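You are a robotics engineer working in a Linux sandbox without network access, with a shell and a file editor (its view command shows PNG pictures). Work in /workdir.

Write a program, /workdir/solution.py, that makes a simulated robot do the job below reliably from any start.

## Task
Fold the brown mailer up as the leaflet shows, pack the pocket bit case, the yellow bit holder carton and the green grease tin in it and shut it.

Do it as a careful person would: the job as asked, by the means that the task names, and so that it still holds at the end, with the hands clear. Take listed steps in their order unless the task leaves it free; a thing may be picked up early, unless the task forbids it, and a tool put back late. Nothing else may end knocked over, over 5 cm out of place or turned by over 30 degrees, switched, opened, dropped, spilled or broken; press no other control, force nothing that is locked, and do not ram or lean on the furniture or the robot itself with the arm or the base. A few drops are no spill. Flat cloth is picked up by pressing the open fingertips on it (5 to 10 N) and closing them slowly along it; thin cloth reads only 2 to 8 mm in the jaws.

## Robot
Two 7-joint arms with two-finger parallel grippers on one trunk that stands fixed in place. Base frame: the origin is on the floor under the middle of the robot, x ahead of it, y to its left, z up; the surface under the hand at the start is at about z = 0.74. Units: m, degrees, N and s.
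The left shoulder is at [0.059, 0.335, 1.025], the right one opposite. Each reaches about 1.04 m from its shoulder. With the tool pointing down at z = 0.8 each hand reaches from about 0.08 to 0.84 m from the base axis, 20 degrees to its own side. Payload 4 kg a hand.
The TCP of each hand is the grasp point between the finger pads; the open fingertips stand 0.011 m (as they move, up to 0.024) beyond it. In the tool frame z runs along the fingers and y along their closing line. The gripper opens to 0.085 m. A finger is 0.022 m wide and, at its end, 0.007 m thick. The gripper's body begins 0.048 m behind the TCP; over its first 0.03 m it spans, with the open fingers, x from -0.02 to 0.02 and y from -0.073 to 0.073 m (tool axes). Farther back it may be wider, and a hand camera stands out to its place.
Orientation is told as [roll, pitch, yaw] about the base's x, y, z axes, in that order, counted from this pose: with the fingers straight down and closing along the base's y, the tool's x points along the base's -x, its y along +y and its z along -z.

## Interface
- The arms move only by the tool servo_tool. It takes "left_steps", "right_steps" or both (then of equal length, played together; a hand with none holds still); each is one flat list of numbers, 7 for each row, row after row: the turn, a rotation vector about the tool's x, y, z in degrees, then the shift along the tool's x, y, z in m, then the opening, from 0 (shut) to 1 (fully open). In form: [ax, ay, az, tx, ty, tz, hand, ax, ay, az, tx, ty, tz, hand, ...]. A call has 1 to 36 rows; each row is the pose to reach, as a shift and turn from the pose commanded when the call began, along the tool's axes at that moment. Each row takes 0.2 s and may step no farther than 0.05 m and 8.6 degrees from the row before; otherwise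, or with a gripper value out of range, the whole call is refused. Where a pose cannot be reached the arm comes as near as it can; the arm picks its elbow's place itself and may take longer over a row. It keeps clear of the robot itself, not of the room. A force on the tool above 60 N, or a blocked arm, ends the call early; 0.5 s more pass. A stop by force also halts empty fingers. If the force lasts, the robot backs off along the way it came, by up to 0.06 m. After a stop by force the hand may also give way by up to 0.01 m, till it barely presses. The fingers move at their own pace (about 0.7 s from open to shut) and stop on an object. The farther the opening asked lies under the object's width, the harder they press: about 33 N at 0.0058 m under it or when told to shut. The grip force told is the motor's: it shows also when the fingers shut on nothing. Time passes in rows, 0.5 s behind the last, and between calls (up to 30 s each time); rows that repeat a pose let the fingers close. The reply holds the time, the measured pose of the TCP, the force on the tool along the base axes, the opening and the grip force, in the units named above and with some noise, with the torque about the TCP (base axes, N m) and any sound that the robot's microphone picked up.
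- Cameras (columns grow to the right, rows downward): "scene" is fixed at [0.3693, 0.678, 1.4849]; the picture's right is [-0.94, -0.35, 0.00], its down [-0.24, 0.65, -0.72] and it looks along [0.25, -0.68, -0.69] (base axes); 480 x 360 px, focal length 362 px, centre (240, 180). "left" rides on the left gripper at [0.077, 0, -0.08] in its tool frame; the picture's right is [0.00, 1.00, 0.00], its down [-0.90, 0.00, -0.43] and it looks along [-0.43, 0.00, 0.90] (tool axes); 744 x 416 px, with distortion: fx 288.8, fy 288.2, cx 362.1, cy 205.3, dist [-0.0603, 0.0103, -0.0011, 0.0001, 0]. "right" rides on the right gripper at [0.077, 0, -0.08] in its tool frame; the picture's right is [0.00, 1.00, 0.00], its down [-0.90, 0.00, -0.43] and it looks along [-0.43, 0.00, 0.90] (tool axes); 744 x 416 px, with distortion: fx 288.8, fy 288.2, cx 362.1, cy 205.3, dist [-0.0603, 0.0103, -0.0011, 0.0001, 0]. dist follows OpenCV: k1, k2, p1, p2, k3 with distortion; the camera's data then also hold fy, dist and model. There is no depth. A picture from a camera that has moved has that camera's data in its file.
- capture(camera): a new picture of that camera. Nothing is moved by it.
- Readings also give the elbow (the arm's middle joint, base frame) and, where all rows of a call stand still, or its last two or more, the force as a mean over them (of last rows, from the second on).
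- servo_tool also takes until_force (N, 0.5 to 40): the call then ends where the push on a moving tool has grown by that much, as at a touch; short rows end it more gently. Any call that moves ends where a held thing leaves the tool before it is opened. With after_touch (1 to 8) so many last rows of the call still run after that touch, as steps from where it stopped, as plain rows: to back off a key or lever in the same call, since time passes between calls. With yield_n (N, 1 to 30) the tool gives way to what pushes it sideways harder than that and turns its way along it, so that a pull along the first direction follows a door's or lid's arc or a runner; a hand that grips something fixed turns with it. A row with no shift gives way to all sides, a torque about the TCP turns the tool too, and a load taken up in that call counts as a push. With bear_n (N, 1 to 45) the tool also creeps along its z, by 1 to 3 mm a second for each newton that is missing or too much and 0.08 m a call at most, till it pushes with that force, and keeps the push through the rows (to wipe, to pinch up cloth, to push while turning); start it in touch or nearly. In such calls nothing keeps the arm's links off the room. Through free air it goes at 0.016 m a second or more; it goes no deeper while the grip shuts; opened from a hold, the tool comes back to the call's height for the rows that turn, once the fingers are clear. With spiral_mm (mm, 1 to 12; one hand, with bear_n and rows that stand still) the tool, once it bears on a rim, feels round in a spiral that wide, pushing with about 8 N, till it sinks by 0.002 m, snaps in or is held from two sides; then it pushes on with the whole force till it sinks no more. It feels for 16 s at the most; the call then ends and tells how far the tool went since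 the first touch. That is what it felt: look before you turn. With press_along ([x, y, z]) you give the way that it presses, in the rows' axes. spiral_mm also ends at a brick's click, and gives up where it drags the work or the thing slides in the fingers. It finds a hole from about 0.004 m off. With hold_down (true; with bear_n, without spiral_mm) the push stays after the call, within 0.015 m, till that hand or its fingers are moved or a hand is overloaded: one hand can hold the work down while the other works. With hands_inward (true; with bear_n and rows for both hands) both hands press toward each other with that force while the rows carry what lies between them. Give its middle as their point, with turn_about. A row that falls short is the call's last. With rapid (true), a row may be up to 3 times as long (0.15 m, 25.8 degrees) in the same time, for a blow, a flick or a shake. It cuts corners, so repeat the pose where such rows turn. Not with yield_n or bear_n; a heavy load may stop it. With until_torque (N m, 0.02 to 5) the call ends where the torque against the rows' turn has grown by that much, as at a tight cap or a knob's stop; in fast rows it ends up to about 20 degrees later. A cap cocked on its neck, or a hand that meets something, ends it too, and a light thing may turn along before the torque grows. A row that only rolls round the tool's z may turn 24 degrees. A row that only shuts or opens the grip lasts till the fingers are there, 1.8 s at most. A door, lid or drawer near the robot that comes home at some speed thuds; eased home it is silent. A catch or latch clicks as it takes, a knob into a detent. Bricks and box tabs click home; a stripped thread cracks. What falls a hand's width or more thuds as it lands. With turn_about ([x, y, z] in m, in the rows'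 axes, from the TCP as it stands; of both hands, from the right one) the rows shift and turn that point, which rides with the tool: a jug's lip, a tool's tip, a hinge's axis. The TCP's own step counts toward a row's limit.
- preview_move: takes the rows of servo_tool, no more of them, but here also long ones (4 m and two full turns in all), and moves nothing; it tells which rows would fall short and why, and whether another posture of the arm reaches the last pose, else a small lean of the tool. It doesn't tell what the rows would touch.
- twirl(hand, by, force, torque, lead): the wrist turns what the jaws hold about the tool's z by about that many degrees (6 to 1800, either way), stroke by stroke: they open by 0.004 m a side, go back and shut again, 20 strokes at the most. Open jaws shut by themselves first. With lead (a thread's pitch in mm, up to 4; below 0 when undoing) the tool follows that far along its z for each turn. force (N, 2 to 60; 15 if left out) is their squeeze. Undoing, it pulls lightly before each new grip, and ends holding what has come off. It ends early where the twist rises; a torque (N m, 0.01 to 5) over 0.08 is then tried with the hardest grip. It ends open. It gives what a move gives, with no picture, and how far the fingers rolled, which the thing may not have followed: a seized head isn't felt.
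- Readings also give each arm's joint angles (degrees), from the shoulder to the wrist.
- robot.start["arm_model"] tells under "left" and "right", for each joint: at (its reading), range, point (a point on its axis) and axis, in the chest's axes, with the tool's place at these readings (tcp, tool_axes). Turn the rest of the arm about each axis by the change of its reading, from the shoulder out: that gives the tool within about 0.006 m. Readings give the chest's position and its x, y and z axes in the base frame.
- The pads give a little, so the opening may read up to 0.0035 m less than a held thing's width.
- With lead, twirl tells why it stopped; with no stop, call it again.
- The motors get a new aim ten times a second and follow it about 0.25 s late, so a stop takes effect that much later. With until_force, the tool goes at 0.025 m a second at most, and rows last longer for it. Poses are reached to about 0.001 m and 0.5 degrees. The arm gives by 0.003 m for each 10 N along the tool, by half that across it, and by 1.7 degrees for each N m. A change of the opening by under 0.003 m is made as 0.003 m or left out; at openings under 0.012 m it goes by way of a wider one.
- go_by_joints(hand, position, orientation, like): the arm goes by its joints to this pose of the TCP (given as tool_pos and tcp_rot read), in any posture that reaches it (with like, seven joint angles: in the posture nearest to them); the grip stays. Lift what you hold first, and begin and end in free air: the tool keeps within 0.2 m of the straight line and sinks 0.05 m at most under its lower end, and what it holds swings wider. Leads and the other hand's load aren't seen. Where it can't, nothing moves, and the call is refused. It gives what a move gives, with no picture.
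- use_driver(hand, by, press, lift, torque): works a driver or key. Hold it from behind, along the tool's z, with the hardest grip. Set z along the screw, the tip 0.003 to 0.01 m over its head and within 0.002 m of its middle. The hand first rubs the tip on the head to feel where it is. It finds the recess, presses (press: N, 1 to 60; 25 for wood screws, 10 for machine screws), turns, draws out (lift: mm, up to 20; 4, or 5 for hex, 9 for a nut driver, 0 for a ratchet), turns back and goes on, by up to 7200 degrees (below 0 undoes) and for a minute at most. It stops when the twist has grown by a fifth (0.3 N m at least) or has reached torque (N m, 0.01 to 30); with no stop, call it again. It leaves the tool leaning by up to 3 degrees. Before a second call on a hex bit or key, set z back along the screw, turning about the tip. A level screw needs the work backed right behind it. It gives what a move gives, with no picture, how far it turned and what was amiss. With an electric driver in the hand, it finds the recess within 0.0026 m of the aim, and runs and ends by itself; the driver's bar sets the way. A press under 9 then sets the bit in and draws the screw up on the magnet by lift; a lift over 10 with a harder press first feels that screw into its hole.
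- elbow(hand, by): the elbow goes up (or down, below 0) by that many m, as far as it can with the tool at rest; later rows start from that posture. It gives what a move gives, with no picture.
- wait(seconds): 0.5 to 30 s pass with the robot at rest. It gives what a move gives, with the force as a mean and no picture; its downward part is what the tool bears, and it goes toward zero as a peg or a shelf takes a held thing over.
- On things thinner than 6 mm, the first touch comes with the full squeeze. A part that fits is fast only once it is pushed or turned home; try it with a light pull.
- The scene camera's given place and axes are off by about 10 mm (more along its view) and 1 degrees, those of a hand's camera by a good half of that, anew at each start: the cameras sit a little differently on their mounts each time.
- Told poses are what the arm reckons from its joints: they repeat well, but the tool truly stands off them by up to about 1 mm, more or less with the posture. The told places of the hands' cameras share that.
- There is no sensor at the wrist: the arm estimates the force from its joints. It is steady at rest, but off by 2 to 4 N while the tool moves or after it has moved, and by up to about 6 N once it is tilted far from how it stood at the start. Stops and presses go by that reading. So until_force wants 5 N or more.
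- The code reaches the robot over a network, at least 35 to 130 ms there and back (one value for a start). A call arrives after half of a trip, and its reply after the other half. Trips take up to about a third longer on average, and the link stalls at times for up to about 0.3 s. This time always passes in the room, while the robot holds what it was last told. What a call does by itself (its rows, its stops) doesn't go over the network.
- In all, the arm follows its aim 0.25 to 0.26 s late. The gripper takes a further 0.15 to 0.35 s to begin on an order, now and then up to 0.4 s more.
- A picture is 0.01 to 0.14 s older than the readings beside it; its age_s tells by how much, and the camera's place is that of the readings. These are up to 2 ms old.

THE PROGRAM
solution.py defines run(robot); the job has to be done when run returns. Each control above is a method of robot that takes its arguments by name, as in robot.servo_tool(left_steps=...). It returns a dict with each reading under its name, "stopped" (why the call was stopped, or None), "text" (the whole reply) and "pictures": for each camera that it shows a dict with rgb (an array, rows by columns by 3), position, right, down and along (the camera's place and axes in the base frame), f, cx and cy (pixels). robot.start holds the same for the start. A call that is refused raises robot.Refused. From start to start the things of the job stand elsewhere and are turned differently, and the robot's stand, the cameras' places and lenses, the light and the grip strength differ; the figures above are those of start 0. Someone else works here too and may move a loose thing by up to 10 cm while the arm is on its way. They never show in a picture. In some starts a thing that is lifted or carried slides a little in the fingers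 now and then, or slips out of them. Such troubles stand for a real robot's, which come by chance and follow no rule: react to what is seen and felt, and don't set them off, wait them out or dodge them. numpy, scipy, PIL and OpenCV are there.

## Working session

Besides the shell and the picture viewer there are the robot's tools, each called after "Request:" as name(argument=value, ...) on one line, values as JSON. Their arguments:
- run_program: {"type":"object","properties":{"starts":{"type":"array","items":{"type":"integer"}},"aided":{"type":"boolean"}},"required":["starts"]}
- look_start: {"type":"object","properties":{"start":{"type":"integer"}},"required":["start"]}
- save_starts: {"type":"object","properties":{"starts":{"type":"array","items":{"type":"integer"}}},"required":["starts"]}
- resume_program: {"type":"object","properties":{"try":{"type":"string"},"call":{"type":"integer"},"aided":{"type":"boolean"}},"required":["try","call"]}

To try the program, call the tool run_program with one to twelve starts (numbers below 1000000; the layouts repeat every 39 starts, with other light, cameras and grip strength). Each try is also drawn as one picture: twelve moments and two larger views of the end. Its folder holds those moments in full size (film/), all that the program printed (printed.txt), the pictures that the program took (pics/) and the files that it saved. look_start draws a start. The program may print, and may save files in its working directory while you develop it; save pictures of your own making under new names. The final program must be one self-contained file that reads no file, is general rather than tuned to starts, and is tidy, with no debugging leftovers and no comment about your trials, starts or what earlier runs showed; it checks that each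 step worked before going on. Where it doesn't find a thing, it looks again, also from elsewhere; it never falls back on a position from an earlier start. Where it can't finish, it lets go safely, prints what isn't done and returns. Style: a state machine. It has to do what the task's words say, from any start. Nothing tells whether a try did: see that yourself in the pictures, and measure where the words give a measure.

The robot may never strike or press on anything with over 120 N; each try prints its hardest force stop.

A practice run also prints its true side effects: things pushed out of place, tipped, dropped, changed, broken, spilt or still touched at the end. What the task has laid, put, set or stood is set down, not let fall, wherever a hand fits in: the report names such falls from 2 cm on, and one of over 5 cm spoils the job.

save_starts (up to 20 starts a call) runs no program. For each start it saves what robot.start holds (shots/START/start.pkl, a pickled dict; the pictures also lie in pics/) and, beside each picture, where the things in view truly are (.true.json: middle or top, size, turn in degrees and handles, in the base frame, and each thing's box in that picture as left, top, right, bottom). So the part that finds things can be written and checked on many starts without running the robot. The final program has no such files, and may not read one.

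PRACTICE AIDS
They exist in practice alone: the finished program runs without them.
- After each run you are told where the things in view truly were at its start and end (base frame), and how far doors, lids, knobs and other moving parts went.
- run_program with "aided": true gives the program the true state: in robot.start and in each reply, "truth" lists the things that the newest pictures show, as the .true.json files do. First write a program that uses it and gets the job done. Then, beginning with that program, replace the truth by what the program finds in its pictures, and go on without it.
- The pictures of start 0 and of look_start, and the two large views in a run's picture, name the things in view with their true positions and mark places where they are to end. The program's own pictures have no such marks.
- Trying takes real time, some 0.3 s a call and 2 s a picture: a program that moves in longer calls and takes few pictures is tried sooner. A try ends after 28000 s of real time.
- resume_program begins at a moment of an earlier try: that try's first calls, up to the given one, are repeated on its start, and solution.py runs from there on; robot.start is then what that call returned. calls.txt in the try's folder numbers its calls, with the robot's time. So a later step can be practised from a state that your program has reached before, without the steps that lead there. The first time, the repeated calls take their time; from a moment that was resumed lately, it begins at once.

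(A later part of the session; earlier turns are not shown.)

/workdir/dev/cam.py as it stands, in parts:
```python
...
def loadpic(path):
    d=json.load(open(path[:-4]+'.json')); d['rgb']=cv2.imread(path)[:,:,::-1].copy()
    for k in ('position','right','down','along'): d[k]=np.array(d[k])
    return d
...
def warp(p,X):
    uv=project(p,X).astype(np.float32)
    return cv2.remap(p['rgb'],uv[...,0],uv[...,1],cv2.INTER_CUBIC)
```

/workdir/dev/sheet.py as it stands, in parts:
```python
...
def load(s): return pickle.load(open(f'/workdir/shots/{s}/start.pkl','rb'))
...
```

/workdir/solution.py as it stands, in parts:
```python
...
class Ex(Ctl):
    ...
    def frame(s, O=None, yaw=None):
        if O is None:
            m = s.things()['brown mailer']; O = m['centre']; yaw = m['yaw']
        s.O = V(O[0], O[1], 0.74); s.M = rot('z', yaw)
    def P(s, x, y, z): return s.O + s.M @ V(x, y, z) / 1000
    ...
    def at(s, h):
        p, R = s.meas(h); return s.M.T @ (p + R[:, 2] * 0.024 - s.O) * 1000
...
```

View /workdir/view/leaflet.png

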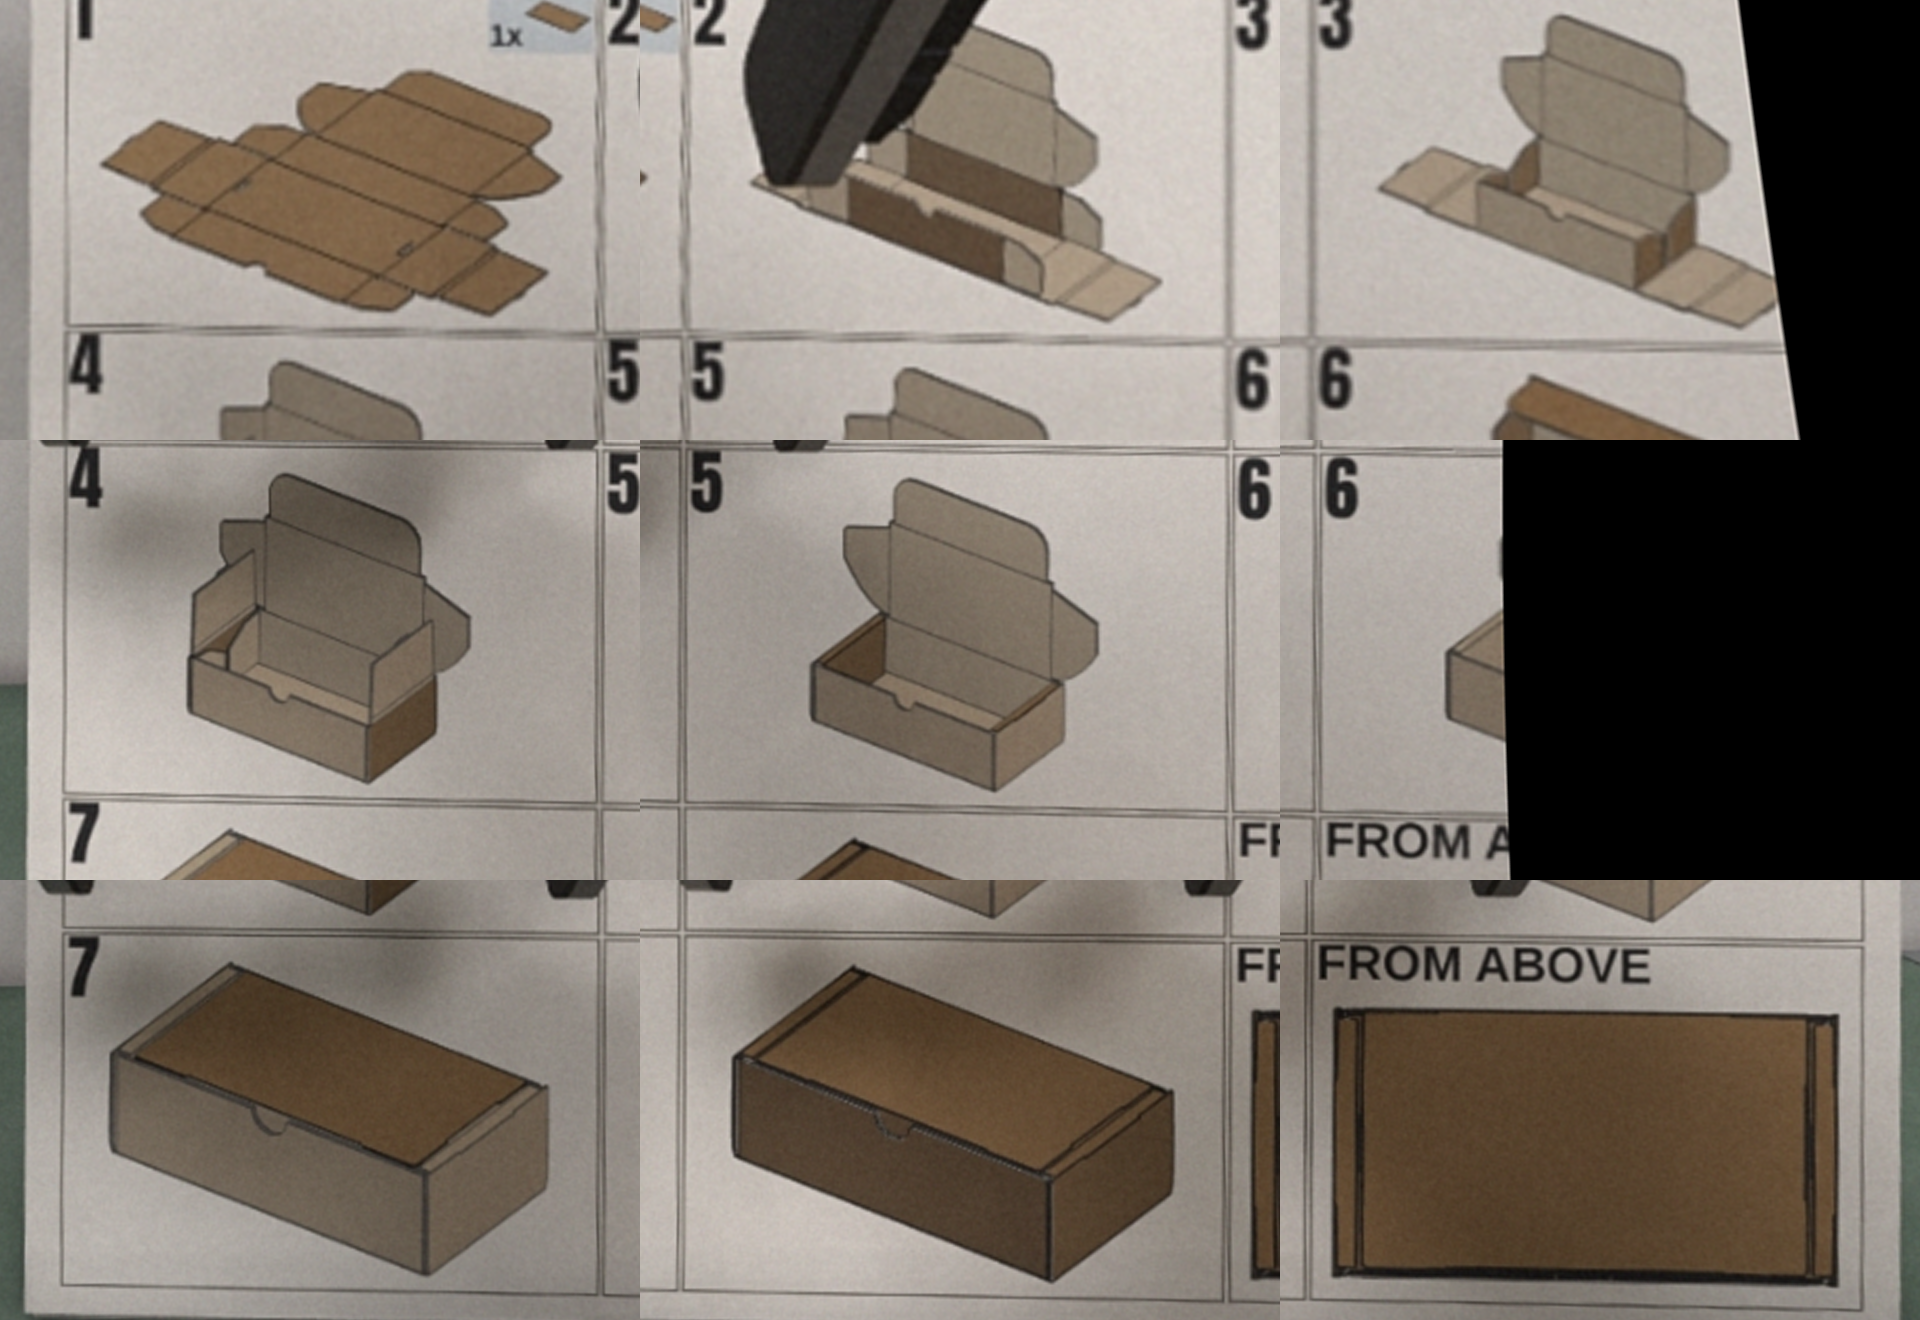

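View /workdir/view/ortho0.png

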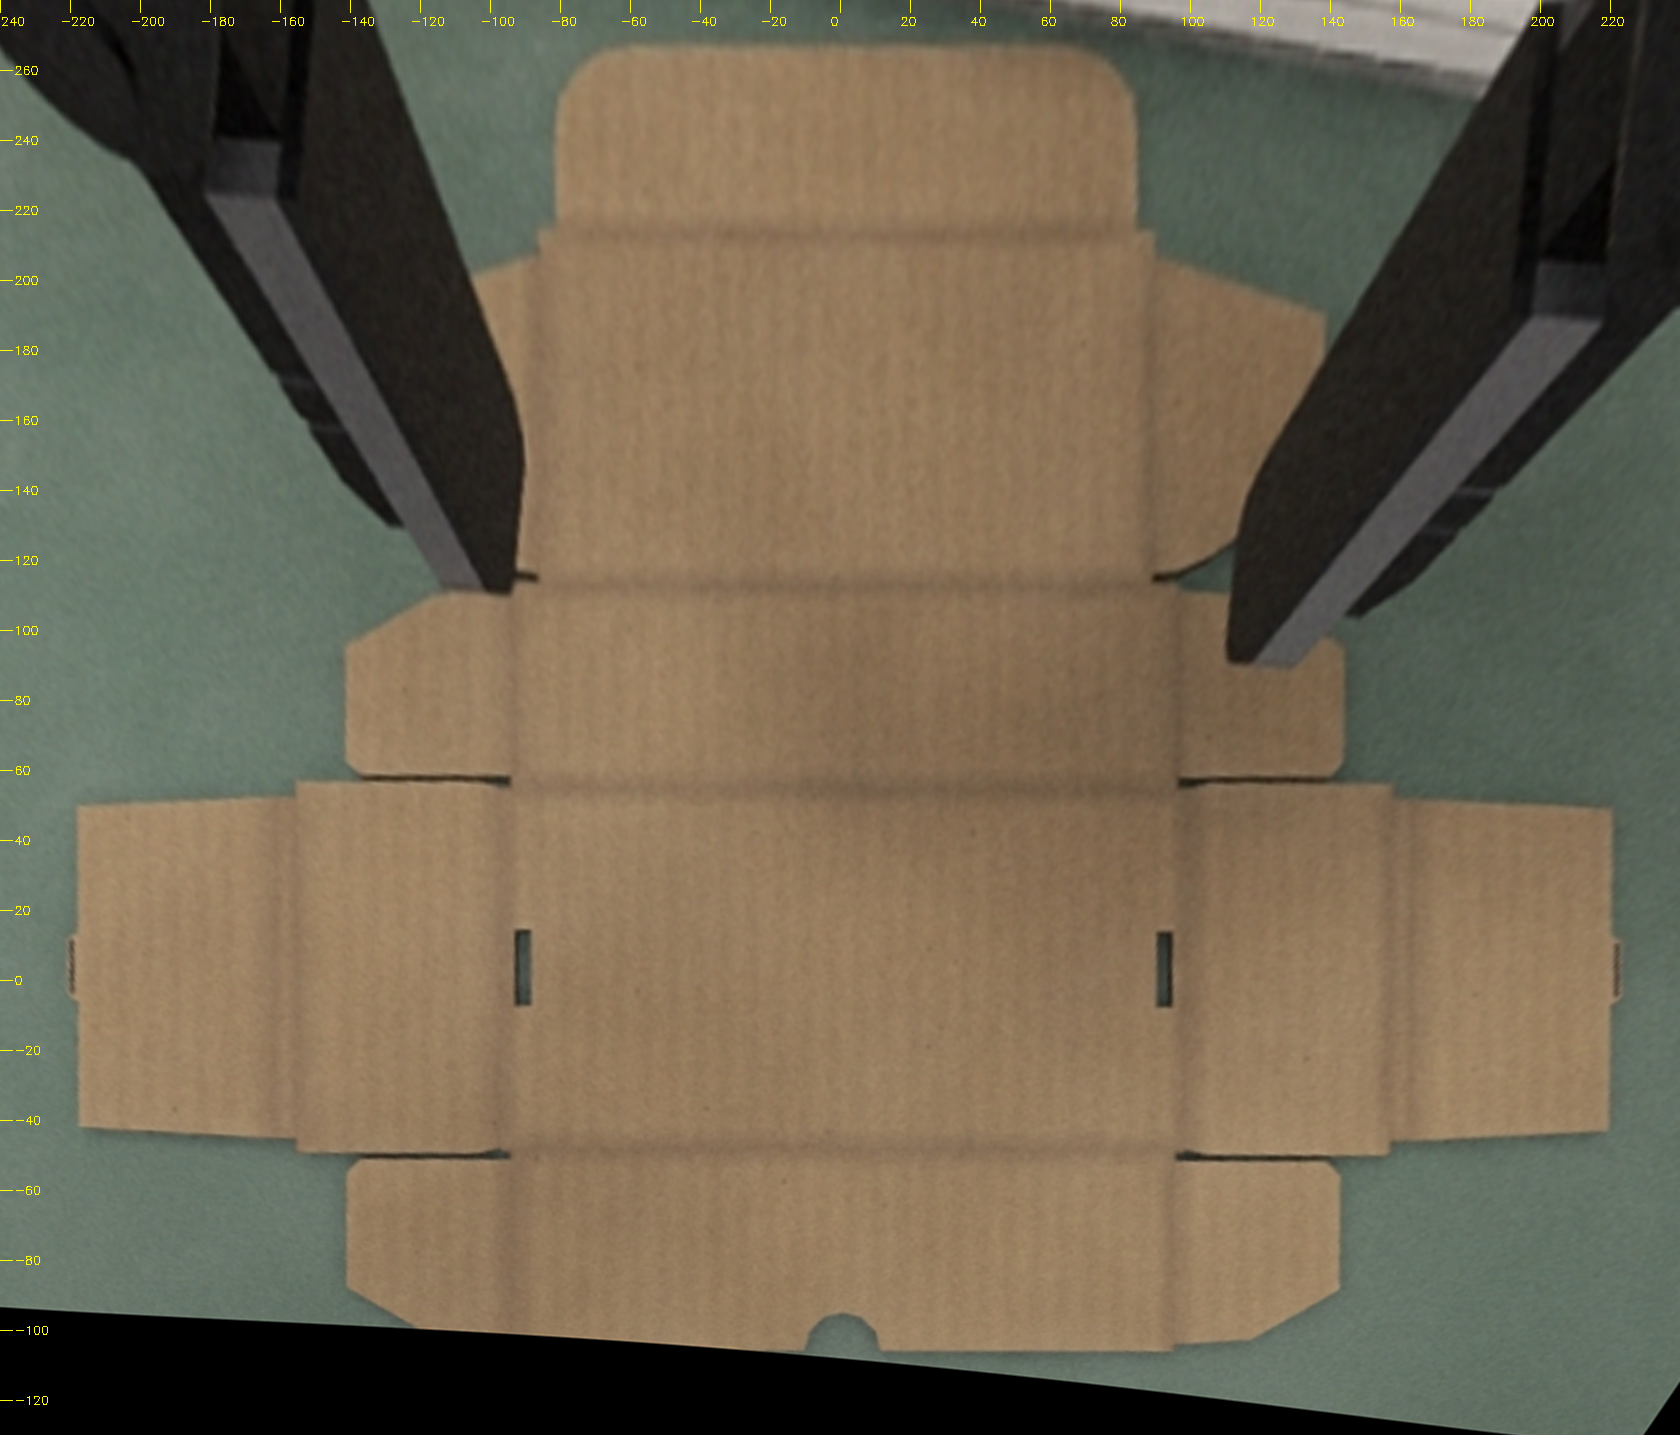

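```bash
cd /workdir
mkdir -p dev/src; cat > dev/src/10_motion.py <<'EOF'
import cv2
import numpy as np
from scipy.spatial.transform import Rotation

LEFT, RIGHT = -1, 1
NAME = {LEFT: "left", RIGHT: "right"}
TABLE = 740.0
OPEN = 85.0
DOWN = np.diag([-1.0, 1.0, -1.0])


class Trouble(Exception):
    """A step did not work."""


def vec(*values):
    return np.array(values, float)


def rot(axis, degrees):
    return Rotation.from_euler(axis, degrees, degrees=True).as_matrix()


def sin(degrees):
    return np.sin(np.radians(degrees))


def cos(degrees):
    return np.cos(np.radians(degrees))


def tip_depth(gap):
    """How far the fingertips stand beyond the TCP at this opening."""
    return 24.3 - 57.15 * (1 - np.sqrt(1 - (gap / 114.3 - 0.0924) ** 2))


class Frame:
    """A frame on the table: X to the right, Y away from the robot, z up."""

    def __init__(self, x, y, yaw):
        self.x, self.y, self.yaw = x, y, yaw
        self.origin, self.axes = vec(x, y, TABLE), rot("z", yaw)

    def point(self, *local):
        return self.origin + self.axes @ vec(*local)

    def local(self, point):
        return (np.asarray(point) - self.origin) @ self.axes

    def pose(self, side, at, gap, out=0, back=0, turn=0, swing=0, spot=(0, 0)):
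        """Hand pose with its fingertips at a point whose X counts toward the hand's own side.

        The upright hand has its camera toward the front. It is turned (camera inward at 90),
        leant outward, leant back and swung about the vertical, in that order. The spot
        (toward the camera, along the closing line toward the hand's own side) picks the
        point of the fingertips that is placed."""
        axes = (self.axes @ rot("z", side * swing) @ rot("x", -back) @ rot("y", side * out)
                @ rot("z", 90 - side * turn) @ DOWN)
        tip = vec(spot[0], -side * spot[1], tip_depth(gap))
        return self.point(side * at[0], at[1], at[2]) - axes @ tip, axes, gap


class Arms:
    """Moves both hands through poses (TCP, tool axes, opening) given in the base frame."""

    def __init__(self, robot):
        self.robot, self.reply = robot, robot.start
        self.aim = {}
        for side in NAME:
            gap = self.gap(side)
            self.aim[side] = (*self.measured(side), 0.0 if gap < 4 else min(gap, OPEN))

    def measured(self, side):
        name = NAME[side]
        return 1000 * vec(*self.reply[name + "_tool_pos"]), rot("xyz", self.reply[name + "_tcp_rot"]) @ DOWN

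    def gap(self, side):
        return 1000 * self.reply[NAME[side] + "_width"]

    def force(self, side):
        return vec(*self.reply[NAME[side] + "_force"])

    def sync(self, side):
        self.aim[side] = (*self.measured(side), self.aim[side][2])

    def rows(self, side, poses, step):
        rows, (p0, r0, g0) = [], self.aim[side]
        for p1, r1, g1 in poses:
            turn = Rotation.from_matrix(r0.T @ r1).as_rotvec()
            count = int(np.ceil(max(np.linalg.norm(p1 - p0) / step, np.degrees(np.linalg.norm(turn)) / 8.3, 1) - 1e-6))
            for part in np.arange(1, count + 1) / count:
                rows.append((p0 + part * (p1 - p0), r0 @ Rotation.from_rotvec(part * turn).as_matrix(), g0 + part * (g1 - g0)))
            p0, r0, g0 = p1, r1, g1
        return rows

    def play(self, paths, step=45.0, **options):
        """Runs the paths of one or both hands together and tells why they ended early, or None."""
        rows = {side: self.rows(side, poses, step) for side, poses in paths.items()}
        count = max(map(len, rows.values()))
        for first in range(0, count, 36):
            steps = {}
            for side, path in rows.items():
                p0, r0, _ = self.aim[side]
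                part = (path + path[-1:] * count)[first:min(first + 36, count)]
                steps[NAME[side] + "_steps"] = [
                    round(float(value), 6) for p, r, gap in part
                    for value in (*Rotation.from_matrix(r0.T @ r).as_rotvec(degrees=True), *(p - p0) @ r0 / 1000, gap / OPEN)]
                self.aim[side] = part[-1]
            self.reply = self.robot.servo_tool(**steps, **options)
            ended = self.reply["stopped"] or next((line for line in self.reply["text"].split("\n") if "reach" in line), None)
            if ended or "bear_n" in options:
                for side in rows:
                    self.sync(side)
            if ended:
                return ended
        return None

    def go(self, side, *poses, step=45.0, **options):
        return self.play({side: poses}, step, **options)

    def shifted(self, side, shift, gap=None):
        p, r, now = self.aim[side]
        return p + shift, r, now if gap is None else gap

    def grip(self, side, gap):
        self.go(side, self.shifted(side, 0, gap))

    def downward(self, side):
        return [float(value) for value in -self.aim[side][1][2]]

    def press(self, side, force):
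        """Presses down and keeps pressing while the other hand works."""
        self.go(side, *[self.aim[side]] * 6, bear_n=force, hold_down=True, press_along=self.downward(side))

    def lift(self, side, height):
        """Takes a pressing hand straight up into free air."""
        if self.go(side, self.shifted(side, vec(0, 0, height)), step=20):
            self.go(side, self.shifted(side, vec(0, 0, height / 2)), step=20)
        self.sync(side)

    def wait(self, seconds):
        self.reply = self.robot.wait(seconds=seconds)
EOF
cat > dev/src/80_dev.py <<'EOF'


import pickle, time
SHORT = {'front wall':'F','back wall':'B','lid':'LID','tuck flap':'T','left front ear':'lfe','left back ear':'lbe','right front ear':'rfe','right back ear':'rbe','left outer wall':'lo','left wall top':'lt','left inner wall':'li','right outer wall':'ro','right wall top':'rt','right inner wall':'ri','left lid wing':'lw','right lid wing':'rw'}
class DevArms(Arms):
    def __init__(s, robot):
        super().__init__(robot); s.log = []; s.known = {}; s.f = None; s.note()
    def note(s, reply=None):
        t = (reply or s.reply).get('truth', [])
        if isinstance(t, dict): t = t.get('things', t)
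        s.fresh = {x['name']: x for x in t}; s.known.update(s.fresh)
    def play(s, paths, step=45.0, **o):
        e = super().play(paths, step, **o); s.note()
        if e: print('   ENDED', [NAME[k] for k in paths], str(e)[:110])
        snd = [l for l in s.reply['text'].split('\n') if 'click' in l or 'thud' in l or 'crack' in l or 'sound' in l.lower()]
        if snd: print('   SOUND', snd)
        return e
    def wait(s, t):
        super().wait(t); s.note()
    def true_frame(s):
        m = s.known['brown mailer']; s.f = Frame(m['centre'][0] * 1000, m['centre'][1] * 1000, m['yaw']); return s.f
    def angles(s): return {v: s.known['brown mailer ' + k]['now'] for k, v in SHORT.items() if 'brown mailer ' + k in s.known}
    def st(s, tag, side=None):
        m = s.known['brown mailer']; f = s.f
        a = ' '.join(f"{v}{'=' if 'brown mailer '+k in s.fresh else '~'}{s.known['brown mailer '+k]['now']:.0f}" for k, v in SHORT.items() if 'brown mailer ' + k in s.known and abs(s.known['brown mailer '+k]['now']) > 1.5)
        h = ''
        if side:
            p, R = s.measured(side); h = f"{NAME[side][0]} tip {f.local(p + R[:, 2] * tip_depth(min(85, s.gap(side)))).round(0)} g{s.gap(side):.0f} F{(s.force(side) @ f.axes).round(0)}"
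        print(f"[{len(s.log)}] {tag} t={s.reply['t']:.0f} {h} m={f.local(vec(*m['centre']) * 1000).round(0)} {m['yaw'] - f.yaw:.0f} {m['tilt']} | {a}".replace('.', '').replace('  ', ' '))
        s.log.append(dict(tag=tag, hands={k: (*s.measured(k), s.gap(k)) for k in NAME}, known=dict(s.known), f=(f.x, f.y, f.yaw), q={k: s.reply[NAME[k] + '_joint angles'] for k in NAME}))
        pickle.dump(s.log, open('log.pkl', 'wb'))
    def cap(s, cam):
        r = s.robot.capture(camera=cam); s.note(r); return r['pictures'][cam]
EOF
cat > dev/x1.py <<'EOF'


def front_pose(f, th):
    t = 30
    d, n = vec(-cos(th), sin(th)), vec(-sin(th), -cos(th))
    q = vec(-51.5, 1.4) + 57.5 * d + 1.4 * n - np.interp(th, [0, 35], [28, 12]) * (vec(-sin(t), cos(t)) if th < 90 - t else d)
    return f.pose(LEFT, (28, *q), 0, back=-t, spot=(-11, 0))

def lid_pose(f, th, x=58):
    h = 11 * abs(cos(th)) + 13 * abs(sin(th)) + 1.4
    return f.pose(LEFT, (x, 51.5 + 178 * cos(th) + h * sin(th), 1.4 + 178 * sin(th) - h * cos(th)), 0, out=80, turn=90)

def wall_grip(f, s, gap, lean, rise=0):
    return f.pose(s, (45, -51.5 - (24 + rise) * sin(lean), 1.4 + (24 + rise) * cos(lean)), gap, out=35, back=-lean, turn=90)

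def run(robot):
    a = DevArms(robot); f = a.true_frame(); P = f.pose
    a.st('start', RIGHT); a.st('start', LEFT)
    a.play({LEFT: [a.shifted(LEFT, vec(0, 0, 60)), P(LEFT, (150, -120, 120), 0)], RIGHT: [a.shifted(RIGHT, vec(0, 0, 60)), P(RIGHT, (100, 25, 130), 85, turn=90)]})
    a.go(RIGHT, P(RIGHT, (0, 25, 40), 85, turn=180, back=20, spot=(11, 0)), P(RIGHT, (0, 25, 8), 85, turn=180, back=20, spot=(11, 0)))
    a.press(RIGHT, 40); f = a.true_frame(); P = f.pose; a.st('hold', RIGHT)
    p0 = front_pose(f, 0); away = f.axes @ vec(0, -10, 0)
    a.go(LEFT, (p0[0] + away * 2 + vec(0, 0, 70), p0[1], 0), (p0[0] + away * 2, p0[1], 0), (p0[0] + away, p0[1], 0)); a.st('under', LEFT)
    for lo, hi in ((0, 10), (10, 20), (20, 35), (35, 60), (60, 100), (100, 141)):
        a.go(LEFT, *[front_pose(f, t) for t in np.linspace(lo, hi, int((hi - lo) / 5) + 1)], step=8); a.st(hi, LEFT)
    a.wait(9)
    for th in (110, 95, 88, 70):
        a.go(LEFT, front_pose(f, th), step=8); a.st(th, LEFT)
    a.go(LEFT, a.shifted(LEFT, vec(0, 0, 60)), P(LEFT, (200, 0, 150), 0, out=30, turn=45), P(LEFT, (160, 200, 100), 0, out=80, turn=90)); a.st('ready', LEFT)
    a.lift(RIGHT, 90); f = a.true_frame(); P = f.pose
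    a.go(RIGHT, wall_grip(f, RIGHT, 40, 8, 60), wall_grip(f, RIGHT, 40, 8)); a.st('astride', RIGHT)
    a.go(RIGHT, wall_grip(f, RIGHT, 0, 8), *[wall_grip(f, RIGHT, 0, 8)] * 3); a.st('grip', RIGHT)
    a.go(RIGHT, *[wall_grip(f, RIGHT, 0, t) for t in np.linspace(8, 34, 7)]); a.st('seesaw', RIGHT); a.cap('scene')
    a.go(LEFT, lid_pose(f, 25, 130), lid_pose(f, 25)); a.st('under', LEFT)
    a.go(RIGHT, *[wall_grip(f, RIGHT, 0, t) for t in np.linspace(34, 22, 5)]); a.st('rest', RIGHT)
    a.go(RIGHT, wall_grip(f, RIGHT, 40, 22), *[wall_grip(f, RIGHT, 40, 22)] * 2, wall_grip(f, RIGHT, 40, 22, 70)); a.st('free', RIGHT); a.cap('scene')
    a.go(RIGHT, P(RIGHT, (-10, -5, 90), 85, back=-15, spot=(11, 0)), P(RIGHT, (-10, -5, 22), 85, back=-15, spot=(11, 0))); a.st('above', RIGHT)
    a.go(RIGHT, P(RIGHT, (-10, -5, 5), 85, back=-15, spot=(11, 0)), step=5); a.press(RIGHT, 35); a.st('hold', RIGHT)
    f = a.true_frame(); P = f.pose
    for lo, hi in ((25, 60), (60, 100), (100, 50)):
        a.go(LEFT, *[lid_pose(f, t) for t in np.linspace(lo, hi, int(abs(hi - lo) / 5) + 1)]); a.st(hi, LEFT)
    a.lift(RIGHT, 90)
    a.go(RIGHT, P(RIGHT, (180, -20, 100), 80, out=35, turn=90, spot=(-11, 0)), P(RIGHT, (180, 0, 8), 80, out=35, turn=90, spot=(-11, 0))); a.press(RIGHT, 40); a.st('hold', RIGHT)
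    f = a.true_frame(); P = f.pose
    for lo, hi in ((50, 75), (75, 110), (110, 135), (135, 144)):
        a.go(LEFT, *[lid_pose(f, t) for t in np.linspace(lo, hi, int(abs(hi - lo) / 5) + 2)]); a.st(hi, LEFT)
    a.cap('scene'); a.wait(9)
    a.go(LEFT, *[lid_pose(f, t) for t in np.linspace(144, 70, 15)], lid_pose(f, 70, 170)); a.st('done', LEFT)
    a.lift(RIGHT, 100); a.st('end', RIGHT)
EOF
cat > dev/mk.sh <<'EOF'
#!/bin/bash
# usage: dev/mk.sh experiment.py
cd /workdir; cat dev/src/[1-8]*.py "$@" > solution.py; python3 -m py_compile solution.py && wc -l solution.py
EOF
chmod +x dev/mk.sh; dev/mk.sh dev/x1.py; head -14 runs/013_start22/calls.txt | cut -c1-150; python3 -c "import matplotlib; print('mpl')"
```

```text
224 solution.py
1 1.3 s servo_tool
2 3.1 s servo_tool
3 4.7 s servo_tool
4 8.2 s servo_tool
5 10.5 s servo_tool
6 12.5 s servo_tool
7 13.5 s servo_tool
8 13.7 s capture
9 13.8 s capture
10 13.9 s captureTraceback (most recent call last):
  File "<string>", line 1, in <module>
    import matplotlib; print('mpl')
    ^^^^^^^^^^^^^^^^^
ModuleNotFoundError: No module named 'matplotlib'
```

Request:
resume_program(try="013_start22", call=10, aided=true)

```text
start 22: the program ran to its end; ended at 115 s after 43 calls; force stops 0; side effects: none; picture: runs/018_start22/film.png
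truly, at the start (base frame, m): brown mailer middle [0.541, -0.007, 0.741], turned -106.0 degrees; pocket bit case middle [0.654, 0.299, 0.748], turned 17.0 degrees; brown mailer inside top [0.545, -0.008, 0.743], turned -106.0 degrees; yellow bit holder carton middle [0.497, -0.328, 0.748], turned -71.0 degrees; green grease tin middle [0.611, -0.317, 0.748], turned -60.0 degrees; brown mailer left front ear middle [0.497, 0.127, 0.741], turned to -0.0 degrees (shut 90.0, open 0.0); brown mailer left outer wall middle [0.576, 0.115, 0.741], turned to -0.0 degrees (shut 90.0, open 0.0); brown mailer left wall top middle [0.585, 0.146, 0.741], turned to -0.0 degrees (shut 90.0, open 0.0); brown mailer left inner wall middle [0.593, 0.177, 0.741], turned to -0.0 degrees (shut 90.0, open 0.0); brown mailer left back ear middle [0.649, 0.084, 0.741], turned to 0.0 degrees (shut 90.0, open 0.0); brown mailer front wall middle [0.464, 0.015, 0.741], turned to 0.0 degrees (shut 90.0, open 0.0); brown mailer back wall middle [0.619, -0.029, 0.741], turned to -0.0 degrees (shut 90.0, open 0.0); brown mailer left lid wing middle [0.724, 0.053, 0.741], turned to 0.0 degrees (shut 90.0, open 0.0); brown mailer right inner wall middle [0.489, -0.191, 0.741], turned to -0.0 degrees (shut 90.0, open 0.0); brown mailer right wall top middle [0.497, -0.161, 0.741], turned to -0.0 degrees (shut 90.0, open 0.0); brown mailer lid middle [0.694, -0.051, 0.741], turned to -0.0 degrees (shut 90.0, open 0.0)
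truly, at the end (base frame, m): brown mailer middle [0.496, 0.0, 0.742], turned -92.0 degrees; pocket bit case middle [0.654, 0.299, 0.748], turned 17.0 degrees; brown mailer inside top [0.5, 0.0, 0.743], turned -92.0 degrees; yellow bit holder carton middle [0.497, -0.328, 0.748], turned -71.0 degrees; green grease tin middle [0.611, -0.317, 0.748], turned -60.0 degrees; brown mailer right inner wall middle [0.489, -0.191, 0.742], turned to 0.5 degrees (shut 90.0, open 0.0); brown mailer right wall top middle [0.49, -0.16, 0.742], turned to -0.5 degrees (shut 90.0, open 0.0); brown mailer right front ear middle [0.431, -0.115, 0.768], turned to -1.2 degrees (shut 90.0, open 0.0); brown mailer right outer wall middle [0.492, -0.128, 0.742], turned to 0.0 degrees (shut 90.0, open 0.0); brown mailer right back ear middle [0.571, -0.12, 0.742], turned to 0.0 degrees (shut 90.0, open 0.0); brown mailer left lid wing middle [0.659, 0.102, 0.742], turned to 0.2 degrees (shut 90.0, open 0.0); brown mailer left back ear middle [0.579, 0.114, 0.742], turned to 0.1 degrees (shut 90.0, open 0.0); brown mailer front wall middle [0.435, 0.002, 0.769], turned to 71.5 degrees (shut 90.0, open 0.0); brown mailer right lid wing middle [0.652, -0.114, 0.742], turned to 0.1 degrees (shut 90.0, open 0.0); brown mailer left inner wall middle [0.502, 0.191, 0.742], turned to -0.0 degrees (shut 90.0, open 0.0); brown mailer left wall top middle [0.501, 0.16, 0.742], turned to -0.0 degrees (shut 90.0, open 0.0)
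truly, parts that move: brown mailer left front ear turns from 90 (shut) to 0 (open) degrees: -0 at the start, -3 to -0 on the way, -1.2 at the end; brown mailer left outer wall turns from 90 (shut) to 0 (open) degrees: -0 at the start, -0 to 0.3 on the way, 0.3 at the end; brown mailer left wall top turns from 90 (shut) to 0 (open) degrees: -0 at the start, -0 to -0 on the way, -0 at the end; brown mailer left inner wall turns from 90 (shut) to 0 (open) degrees: -0 at the start, -0 to -0 on the way, -0 at the end; brown mailer left back ear turns from 90 (shut) to 0 (open) degrees: 0 at the start, 0 to 0.1 on the way, 0.1 at the end; brown mailer front wall turns from 90 (shut) to 0 (open) degrees: 0 at the start, 0 to 136 on the way, 71.5 at the end; brown mailer back wall turns from 90 (shut) to 0 (open) degrees: -0 at the start, -0.2 to 0.1 on the way, 0 at the end; brown mailer left lid wing turns from 90 (shut) to 0 (open) degrees: 0 at the start, 0 to 0.2 on the way, 0.2 at the end
=8
[5] 20 t=28 l tip [ -28 -109  -4] g0 F[ 1 -2 -7] m=[-0 1 1] 0 0 | F=15
[6] 35 t=30 l tip [ -28 -104  16] g0 F[-1 -2 -5] m=[-0 1 1] -1 0 | F=32
[7] 60 t=31 l tip [-28 -87 35] g0 F[-0 -5 -2] m=[-0 1 1] -1 0 | F=57
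[8] 100 t=34 l tip [-28 -56 43] g0 F[-2 -4 0] m=[-0 1 1] -1 0 | F=96
[9] 141 t=36 l tip [-27 -27 29] g0 F[-0 -4 3] m=[-1 1 1] -1 0 | F=136 lfe=-2 rfe=-2
[10] 110 t=47 l tip [-28 -48 40] g0 F[-0 -2 -1] m=[-1 2 1] -1 0 | F=106
[11] 95 t=48 l tip [-28 -59 42] g0 F[-1 -2 -2] m=[-1 2 1] -1 0 | F=92
[12] 88 t=50 l tip [-28 -64 41] g0 F[-1 -2 -2] m=[-1 2 1] -1 0 | F=86
[13] 70 t=51 l tip [-28 -78 38] g0 F[-1 -1 -2] m=[-1 2 1] -1 0 | F=80
[14] ready t=56 l tip [-160 200 100] g0 F[-1 -1 -4] m=[-1 2 1] -1 0 | F=80
[15] astride t=61 r tip [ 45 -55 26] g40 F[2 2 1] m=[0 0 2] 0 0 | F=80
[16] grip t=62 r tip [ 45 -54 26] g3 F[ 1 1 -1] m=[-1 1 2] 0 0 | F=82
   ENDED ['right'] right hand out of reach, approached as far as the arm can: row 5 (row 5: joint 4 at its end (1 is at the shoul
[17] seesaw t=64 r tip [ 45 -59 25] g3 F[2 6 2] m=[-0 2 2] 0 0 | F=69
[18] under t=66 l tip [-59 220 61] g0 F[-1 -3 -5] m=[-1 1 2] 0 0 | F=69
   ENDED ['right'] right hand out of reach, approached as far as the arm can: row 1 (row 1: joint 4 at its end (1 is at the shoul
[19] rest t=67 r tip [ 45 -60 25] g3 F[ 2 2 -1] m=[-1 1 2] 0 0 | F=68
   ENDED ['right'] right hand out of reach, approached as far as the arm can: row 4 (row 4: joint 4 at its end (1 is at the shoul
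[20] free t=69 r tip [ 45 -62 27] g40 F[1 2 0] m=[-1 1 2] 0 0 | F=68
[21] above t=73 r tip [-11  6 26] g85 F[2 1 1] m=[-7 38 2] 4 0 | F=72
[22] hold t=76 r tip [-11  6  5] g85 F[ 8 -6 35] m=[-7 38 1] 4 0 | F=72
[23] 60 t=79 l tip [-58 157 146] g0 F[-1 -2 -4] m=[0 0 1] 0 0 | F=72
[24] 100 t=81 l tip [-58 37 180] g0 F[-1 -1 -4] m=[0 0 1] 0 0 | F=72
[25] 50 t=84 l tip [-57 179 126] g0 F[-0 -1 -3] m=[0 0 1] 0 0 | F=72
[26] hold t=91 r tip [171  1  9] g84 F[ 5 -3 39] m=[0 0 2] 0 0 | F~72
[27] 75 t=93 l tip [-59 114 168] g0 F[-0 -2 -4] m=[0 0 2] 0 0 | F=72
[28] 110 t=96 l tip [-58  7 174] g0 F[-1 -1 -2] m=[0 0 2] 0 0 | F=72
[29] 135 t=98 l tip [-58 -61 140] g0 F[-1 -1 -2] m=[0 0 2] 0 0 | F=72
[30] 144 t=99 l tip [-58 -81 120] g0 F[ 0 -0 -3] m=[0 0 2] 0 0 | F=72
[31] done t=113 l tip [-170 128 162] g0 F[-2 -1 -4] m=[0 0 2] 0 0 | F=72
   ENDED ['right'] stopped in row 4 (right hand): the held thing left the tool; the commanded pose is now the measured one
[32] end t=115 r tip [171 -1 100] g80 F[ 3 2 -1] m=[0 0 2] 0 0 | F=72
```

```bash
cd /workdir; head -8 runs/018_start22/printed.txt; grep -n "reach" runs/018_start22/printed.txt | head -1; awk '{printf "%s:%s ", $1,$2}' runs/018_start22/calls.txt
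```

```text
[0] start t=14 r tip [ 5 -13 64] g85 F[ 1 -0 -1] m=[0 0 2] 0 0 | 
[1] start t=14 l tip [-220  22 213] g85 F[ 2 -1 -1] m=[0 0 2] 0 0 | 
[2] hold t=22 r tip [ 0 13 6] g86 F[ 9 -9 40] m=[0 0 1] 0 0 | 
[3] under t=25 l tip [ -27 -115 -30] g0 F[ 1 0 -2] m=[0 0 1] 0 0 | 
[4] 10 t=27 l tip [ -28 -108 -16] g0 F[ 0 -2 -5] m=[0 0 1] 0 0 | F=8
[5] 20 t=28 l tip [ -28 -109  -4] g0 F[ 1 -2 -7] m=[-0 1 1] 0 0 | F=15
[6] 35 t=30 l tip [ -28 -104  16] g0 F[-1 -2 -5] m=[-0 1 1] -1 0 | F=32
[7] 60 t=31 l tip [-28 -87 35] g0 F[-0 -5 -2] m=[-0 1 1] -1 0 | F=57
18:   ENDED ['right'] right hand out of reach, approached as far as the arm can: row 5 (row 5: joint 4 at its end (1 is at the shoul
1:1.3 2:3.1 3:4.7 4:8.2 5:10.5 6:12.5 7:13.5 8:13.7 9:13.8 10:13.9 11:16.9 12:20.1 13:21.9 14:25.4 15:26.9 16:28.1 17:29.5 18:31.3 19:33.7 20:36.1 21:45.7 22:47.1 23:48.1 24:49.7 25:50.7 26:55.5 27:57.1 28:60.7 29:62.1 30:64.0 31:64.1 32:66.3 33:67.2 34:69.3 35:69.4 36:72.8 37:74.2 38:76.0 39:79.0 40:81.4 41:84.2 42:85.8 43:89.4 44:91.2 45:93.2 46:95.6 47:97.6 48:98.9 49:99.0 50:108.6 51:112.8 52:113.9 53:115.1 
```

```bash
cd /workdir; cat > dev/x1.py <<'EOF'


def lid_pose(f, th, x=58):
    h = 11 * abs(cos(th)) + 13 * abs(sin(th)) + 1.4
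    return f.pose(LEFT, (x, 51.5 + 178 * cos(th) + h * sin(th), 1.4 + 178 * sin(th) - h * cos(th)), 0, out=72, turn=90)

def wall_grip(f, s, gap, lean, rise=0, up=0):
    return f.pose(s, (25, -51.5 - (24 + rise) * sin(lean), up + 1.4 + (24 + rise) * cos(lean)), gap, back=-lean, turn=90)

def run(robot):
    a = DevArms(robot); f = a.true_frame(); P = f.pose
    a.go(RIGHT, wall_grip(f, RIGHT, 40, 10, 60), wall_grip(f, RIGHT, 40, 10)); a.st('astride', RIGHT)
    a.go(RIGHT, wall_grip(f, RIGHT, 0, 10), *[wall_grip(f, RIGHT, 0, 10)] * 3); a.st('grip', RIGHT)
    a.go(RIGHT, wall_grip(f, RIGHT, 0, 32), step=15); a.st('lean', RIGHT)
    a.go(RIGHT, wall_grip(f, RIGHT, 0, 32, up=90), step=15); a.st('lifted', RIGHT); a.cap('scene')
    a.go(LEFT, lid_pose(f, 19, 130), lid_pose(f, 19)); a.st('under', LEFT)
    a.go(RIGHT, wall_grip(f, RIGHT, 0, 32), step=15); a.st('rest', RIGHT)
    a.go(RIGHT, wall_grip(f, RIGHT, 40, 32), *[wall_grip(f, RIGHT, 40, 32)] * 2, wall_grip(f, RIGHT, 40, 32, 70)); a.st('free', RIGHT); a.cap('scene')
    a.go(RIGHT, P(RIGHT, (-10, -5, 90), 85, back=-15, spot=(11, 0)), P(RIGHT, (-10, -5, 22), 85, back=-15, spot=(11, 0))); a.st('above', RIGHT)
    a.go(RIGHT, P(RIGHT, (-10, -5, 5), 85, back=-15, spot=(11, 0)), step=5); a.press(RIGHT, 35); a.st('hold', RIGHT)
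    f = a.true_frame(); P = f.pose
    for lo, hi in ((20, 60), (60, 100), (100, 50)):
        a.go(LEFT, *[lid_pose(f, t) for t in np.linspace(lo, hi, int(abs(hi - lo) / 5) + 1)]); a.st(hi, LEFT)
    a.lift(RIGHT, 90)
    a.go(RIGHT, P(RIGHT, (180, -20, 100), 80, out=35, turn=90, spot=(-11, 0)), P(RIGHT, (180, 0, 8), 80, out=35, turn=90, spot=(-11, 0))); a.press(RIGHT, 40); a.st('hold', RIGHT)
    f = a.true_frame(); P = f.pose
    for lo, hi in ((50, 75), (75, 110), (110, 135), (135, 144)):
        a.go(LEFT, *[lid_pose(f, t) for t in np.linspace(lo, hi, int(abs(hi - lo) / 5) + 2)]); a.st(hi, LEFT)
    a.cap('scene'); a.wait(9)
    a.go(LEFT, *[lid_pose(f, t) for t in np.linspace(144, 70, 15)], lid_pose(f, 70, 170)); a.st('done', LEFT)
    a.lift(RIGHT, 100); a.st('end', RIGHT)
EOF
dev/mk.sh dev/x1.py
```

```text
206 solution.py
```

Request:
resume_program(try="018_start22", call=27, aided=true)

```text
start 22: the program ran to its end; ended at 119 s after 27 calls; force stops 0; side effects: none; picture: runs/019_start22/film.png
truly, at the start (base frame, m): brown mailer middle [0.541, -0.007, 0.741], turned -106.0 degrees; pocket bit case middle [0.654, 0.299, 0.748], turned 17.0 degrees; brown mailer inside top [0.545, -0.008, 0.743], turned -106.0 degrees; yellow bit holder carton middle [0.497, -0.328, 0.748], turned -71.0 degrees; green grease tin middle [0.611, -0.317, 0.748], turned -60.0 degrees; brown mailer left front ear middle [0.497, 0.127, 0.741], turned to -0.0 degrees (shut 90.0, open 0.0); brown mailer left outer wall middle [0.576, 0.115, 0.741], turned to -0.0 degrees (shut 90.0, open 0.0); brown mailer left wall top middle [0.585, 0.146, 0.741], turned to -0.0 degrees (shut 90.0, open 0.0); brown mailer left inner wall middle [0.593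, 0.177, 0.741], turned to -0.0 degrees (shut 90.0, open 0.0); brown mailer left back ear middle [0.649, 0.084, 0.741], turned to 0.0 degrees (shut 90.0, open 0.0); brown mailer front wall middle [0.464, 0.015, 0.741], turned to 0.0 degrees (shut 90.0, open 0.0); brown mailer back wall middle [0.619, -0.029, 0.741], turned to -0.0 degrees (shut 90.0, open 0.0); brown mailer left lid wing middle [0.724, 0.053, 0.741], turned to 0.0 degrees (shut 90.0, open 0.0); brown mailer right inner wall middle [0.489, -0.191, 0.741], turned to -0.0 degrees (shut 90.0, open 0.0); brown mailer right wall top middle [0.497, -0.161, 0.741], turned to -0.0 degrees (shut 90.0, open 0.0); brown mailer lid middle [0.694, -0.051, 0.741], turned to -0.0 degrees (shut 90.0, open 0.0)
truly, at the end (base frame, m): brown mailer middle [0.454, -0.015, 0.742], turned -101.0 degrees; pocket bit case middle [0.654, 0.299, 0.748], turned 17.0 degrees; brown mailer inside top [0.457, -0.016, 0.743], turned -101.0 degrees; yellow bit holder carton middle [0.497, -0.328, 0.748], turned -71.0 degrees; green grease tin middle [0.611, -0.317, 0.748], turned -60.0 degrees; brown mailer right inner wall middle [0.418, -0.203, 0.742], turned to 0.6 degrees (shut 90.0, open 0.0); brown mailer right wall top middle [0.423, -0.172, 0.742], turned to -0.6 degrees (shut 90.0, open 0.0); brown mailer right outer wall middle [0.43, -0.14, 0.742], turned to -0.0 degrees (shut 90.0, open 0.0); brown mailer right front ear middle [0.371, -0.119, 0.767], turned to -1.2 degrees (shut 90.0, open 0.0); brown mailer right back ear middle [0.509, -0.145, 0.742], turned to 0.4 degrees (shut 90.0, open 0.0); brown mailer left lid wing middle [0.631, 0.061, 0.742], turned to 1.5 degrees (shut 90.0, open 0.0); brown mailer left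 back ear middle [0.553, 0.085, 0.742], turned to 0.1 degrees (shut 90.0, open 0.0); brown mailer right lid wing middle [0.59, -0.151, 0.742], turned to 0.0 degrees (shut 90.0, open 0.0); brown mailer front wall middle [0.393, -0.003, 0.768], turned to 68.9 degrees (shut 90.0, open 0.0); brown mailer left inner wall middle [0.49, 0.173, 0.743], turned to -0.1 degrees (shut 90.0, open 0.0); brown mailer left wall top middle [0.484, 0.142, 0.742], turned to -0.2 degrees (shut 90.0, open 0.0)
truly, parts that move: brown mailer left front ear turns from 90 (shut) to 0 (open) degrees: -0 at the start, -3 to -0 on the way, -1.2 at the end; brown mailer left outer wall turns from 90 (shut) to 0 (open) degrees: -0 at the start, -0 to 0.9 on the way, 0.8 at the end; brown mailer left wall top turns from 90 (shut) to 0 (open) degrees: -0 at the start, -0.2 to -0 on the way, -0.2 at the end; brown mailer left inner wall turns from 90 (shut) to 0 (open) degrees: -0 at the start, -0.1 to -0 on the way, -0.1 at the end; brown mailer left back ear turns from 90 (shut) to 0 (open) degrees: 0 at the start, 0 to 0.1 on the way, 0.1 at the end; brown mailer front wall turns from 90 (shut) to 0 (open) degrees: 0 at the start, 0 to 136 on the way, 68.9 at the end; brown mailer back wall turns from 90 (shut) to 0 (open) degrees: -0 at the start, -0.4 to 2.3 on the way, 0 at the end; brown mailer left lid wing turns from 90 (shut) to 0 (open) degrees: 0 at the start, 0 to 13.9 on the way, 1.5 at the end
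[0] astride t=61 r tip [ 25 -56 25] g41 F[1 1 0] m=[0 0 2] 0 0 | F=80
[1] grip t=62 r tip [ 25 -55 25] g3 F[ 1 -1 -0] m=[-0 1 2] 0 0 | F=80
[2] lean t=64 r tip [ 25 -63 22] g3 F[1 4 2] m=[-1 1 2] 0 0 | F=58
[3] lifted t=65 r tip [ 26 -64 112] g3 F[1 2 0] m=[ 0 0 86] 0 7 | F=52
[4] under t=67 l tip [-64 230 45] g0 F[-6 5 -4] m=[ 8 -1 84] -2 6 | F=53
[5] rest t=69 r tip [ 30 -64 22] g4 F[ 6 -1 1] m=[ 7 1 11] -3 10 | F=68 B=2 LID=2 lw=14
[6] free t=71 r tip [ 25 -101  81] g40 F[ 1 3 -0] m=[12 -2 2] -5 0 | F=69
[7] above t=75 r tip [-11  7 26] g85 F[ 2 -1 1] m=[12 -2 2] -5 0 | F=69
[8] hold t=78 r tip [-11  7  5] g86 F[ 8 -3 35] m=[12 -2 1] -5 0 | F=69
[9] 60 t=81 l tip [-57 156 148] g0 F[-1 -1 -4] m=[0 0 1] 0 0 | F=69
[10] 100 t=83 l tip [-57 37 181] g0 F[-0 -2 -4] m=[0 0 1] 0 0 | F=69
[11] 50 t=87 l tip [-58 180 127] g0 F[-1 -1 -4] m=[0 0 1] 0 0 | F=69
[12] hold t=94 r tip [171  1  9] g85 F[ 5 -1 40] m=[ 0 -1 2] 0 0 | F~69
[13] 75 t=97 l tip [-57 114 170] g0 F[-1 -1 -2] m=[0 0 2] 0 0 | F=69
[14] 110 t=99 l tip [-57  7 175] g0 F[-1 -0 -3] m=[0 0 2] 0 0 | F=69
[15] 135 t=101 l tip [-56 -62 141] g0 F[-1 -2 -3] m=[0 0 2] 0 0 | F=69
[16] 144 t=102 l tip [-56 -82 121] g0 F[-0 -2 -3] m=[0 0 2] 0 0 | F=69
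[17] done t=117 l tip [-169 128 163] g0 F[-1 -1 -3] m=[-0 1 2] 0 0 | F=69
   ENDED ['right'] stopped in row 3 (right hand): the held thing left the tool; the commanded pose is now the measured one
[18] end t=119 r tip [171  0 88] g80 F[4 2 1] m=[-0 1 2] 0 0 | F=69
```

```bash
cd /workdir
cat > dev/layouts.py <<'EOF'
import pickle, json, glob, numpy as np, cv2, sys
sys.path.insert(0,'dev'); from cam import *
half=[(0,-109),(118,-108),(142,-91),(142,-54),(98,-53),(156,-53),(219,-46),(219,46),(156,53),(98,53),(142,54),(142,91),(118,108),(95,110),(112,122),(137,155),(137,186),(87,203),(83,210),(83,245),(65,261),(0,261)]
OUT=np.array(half+[(-x,y) for x,y in half[::-1]],float)
tiles=[]; info={}
for s in range(39):
    th={}
    for f in glob.glob(f'shots/{s}/pics/*.true.json'):
        for t in json.load(open(f))['things']: th[t['name']]=t
    xs=np.arange(0.15,1.05,0.003); ys=np.arange(0.75,-0.75,-0.003)
    X=np.stack(np.meshgrid(ys,xs[::-1]),-1); G=np.dstack([X[...,1],X[...,0],np.full(X.shape[:2],0.74)])
    ims=[]
    for h in ('left','right'):
        p=loadpic(glob.glob(f'shots/{s}/pics/*{h}.png')[0]); ims.append(warp(p,G))
    im=np.where((G[...,1]>-0.03)[...,None],ims[0],ims[1]); im=np.ascontiguousarray(im[:,:,::-1])
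    g=(im[...,1].astype(int)>im[...,2]+6)&(im[...,1].astype(int)>im[...,0]+2)
    rows=g.sum(1); edge=xs[::-1][np.where(rows>60)[0].max()]; e=round(edge/0.05)*0.05
    px=lambda x,y:(int((0.75-y)/0.003),int((xs[-1]-x)/0.003))
    m=th['brown mailer']
    P=np.array([px(e+0.035+y/1000,-x/1000) for x,y in OUT]); cv2.polylines(im,[P],True,(0,0,255),1)
    cv2.putText(im,f"{s} e={edge:.3f}",(5,20),0,0.7,(0,255,255),2); tiles.append(cv2.resize(im,None,fx=0.64,fy=0.64,interpolation=cv2.INTER_AREA))
    info[s]=dict(edge=e,m=m['centre'][:2]+[m['yaw']],items={k:th[k]['centre'][:2]+[th[k]['yaw']] for k in ('pocket bit case','yellow bit holder carton','green grease tin') if k in th})
json.dump(info,open('dev/layouts.json','w'))
while len(tiles)%6: tiles.append(tiles[0]*0)
cv2.imwrite('view/layouts.png',np.vstack([np.hstack(tiles[k:k+6]) for k in range(0,len(tiles),6)]))
EOF
python3 dev/layouts.py
```

```text
(no output)
```

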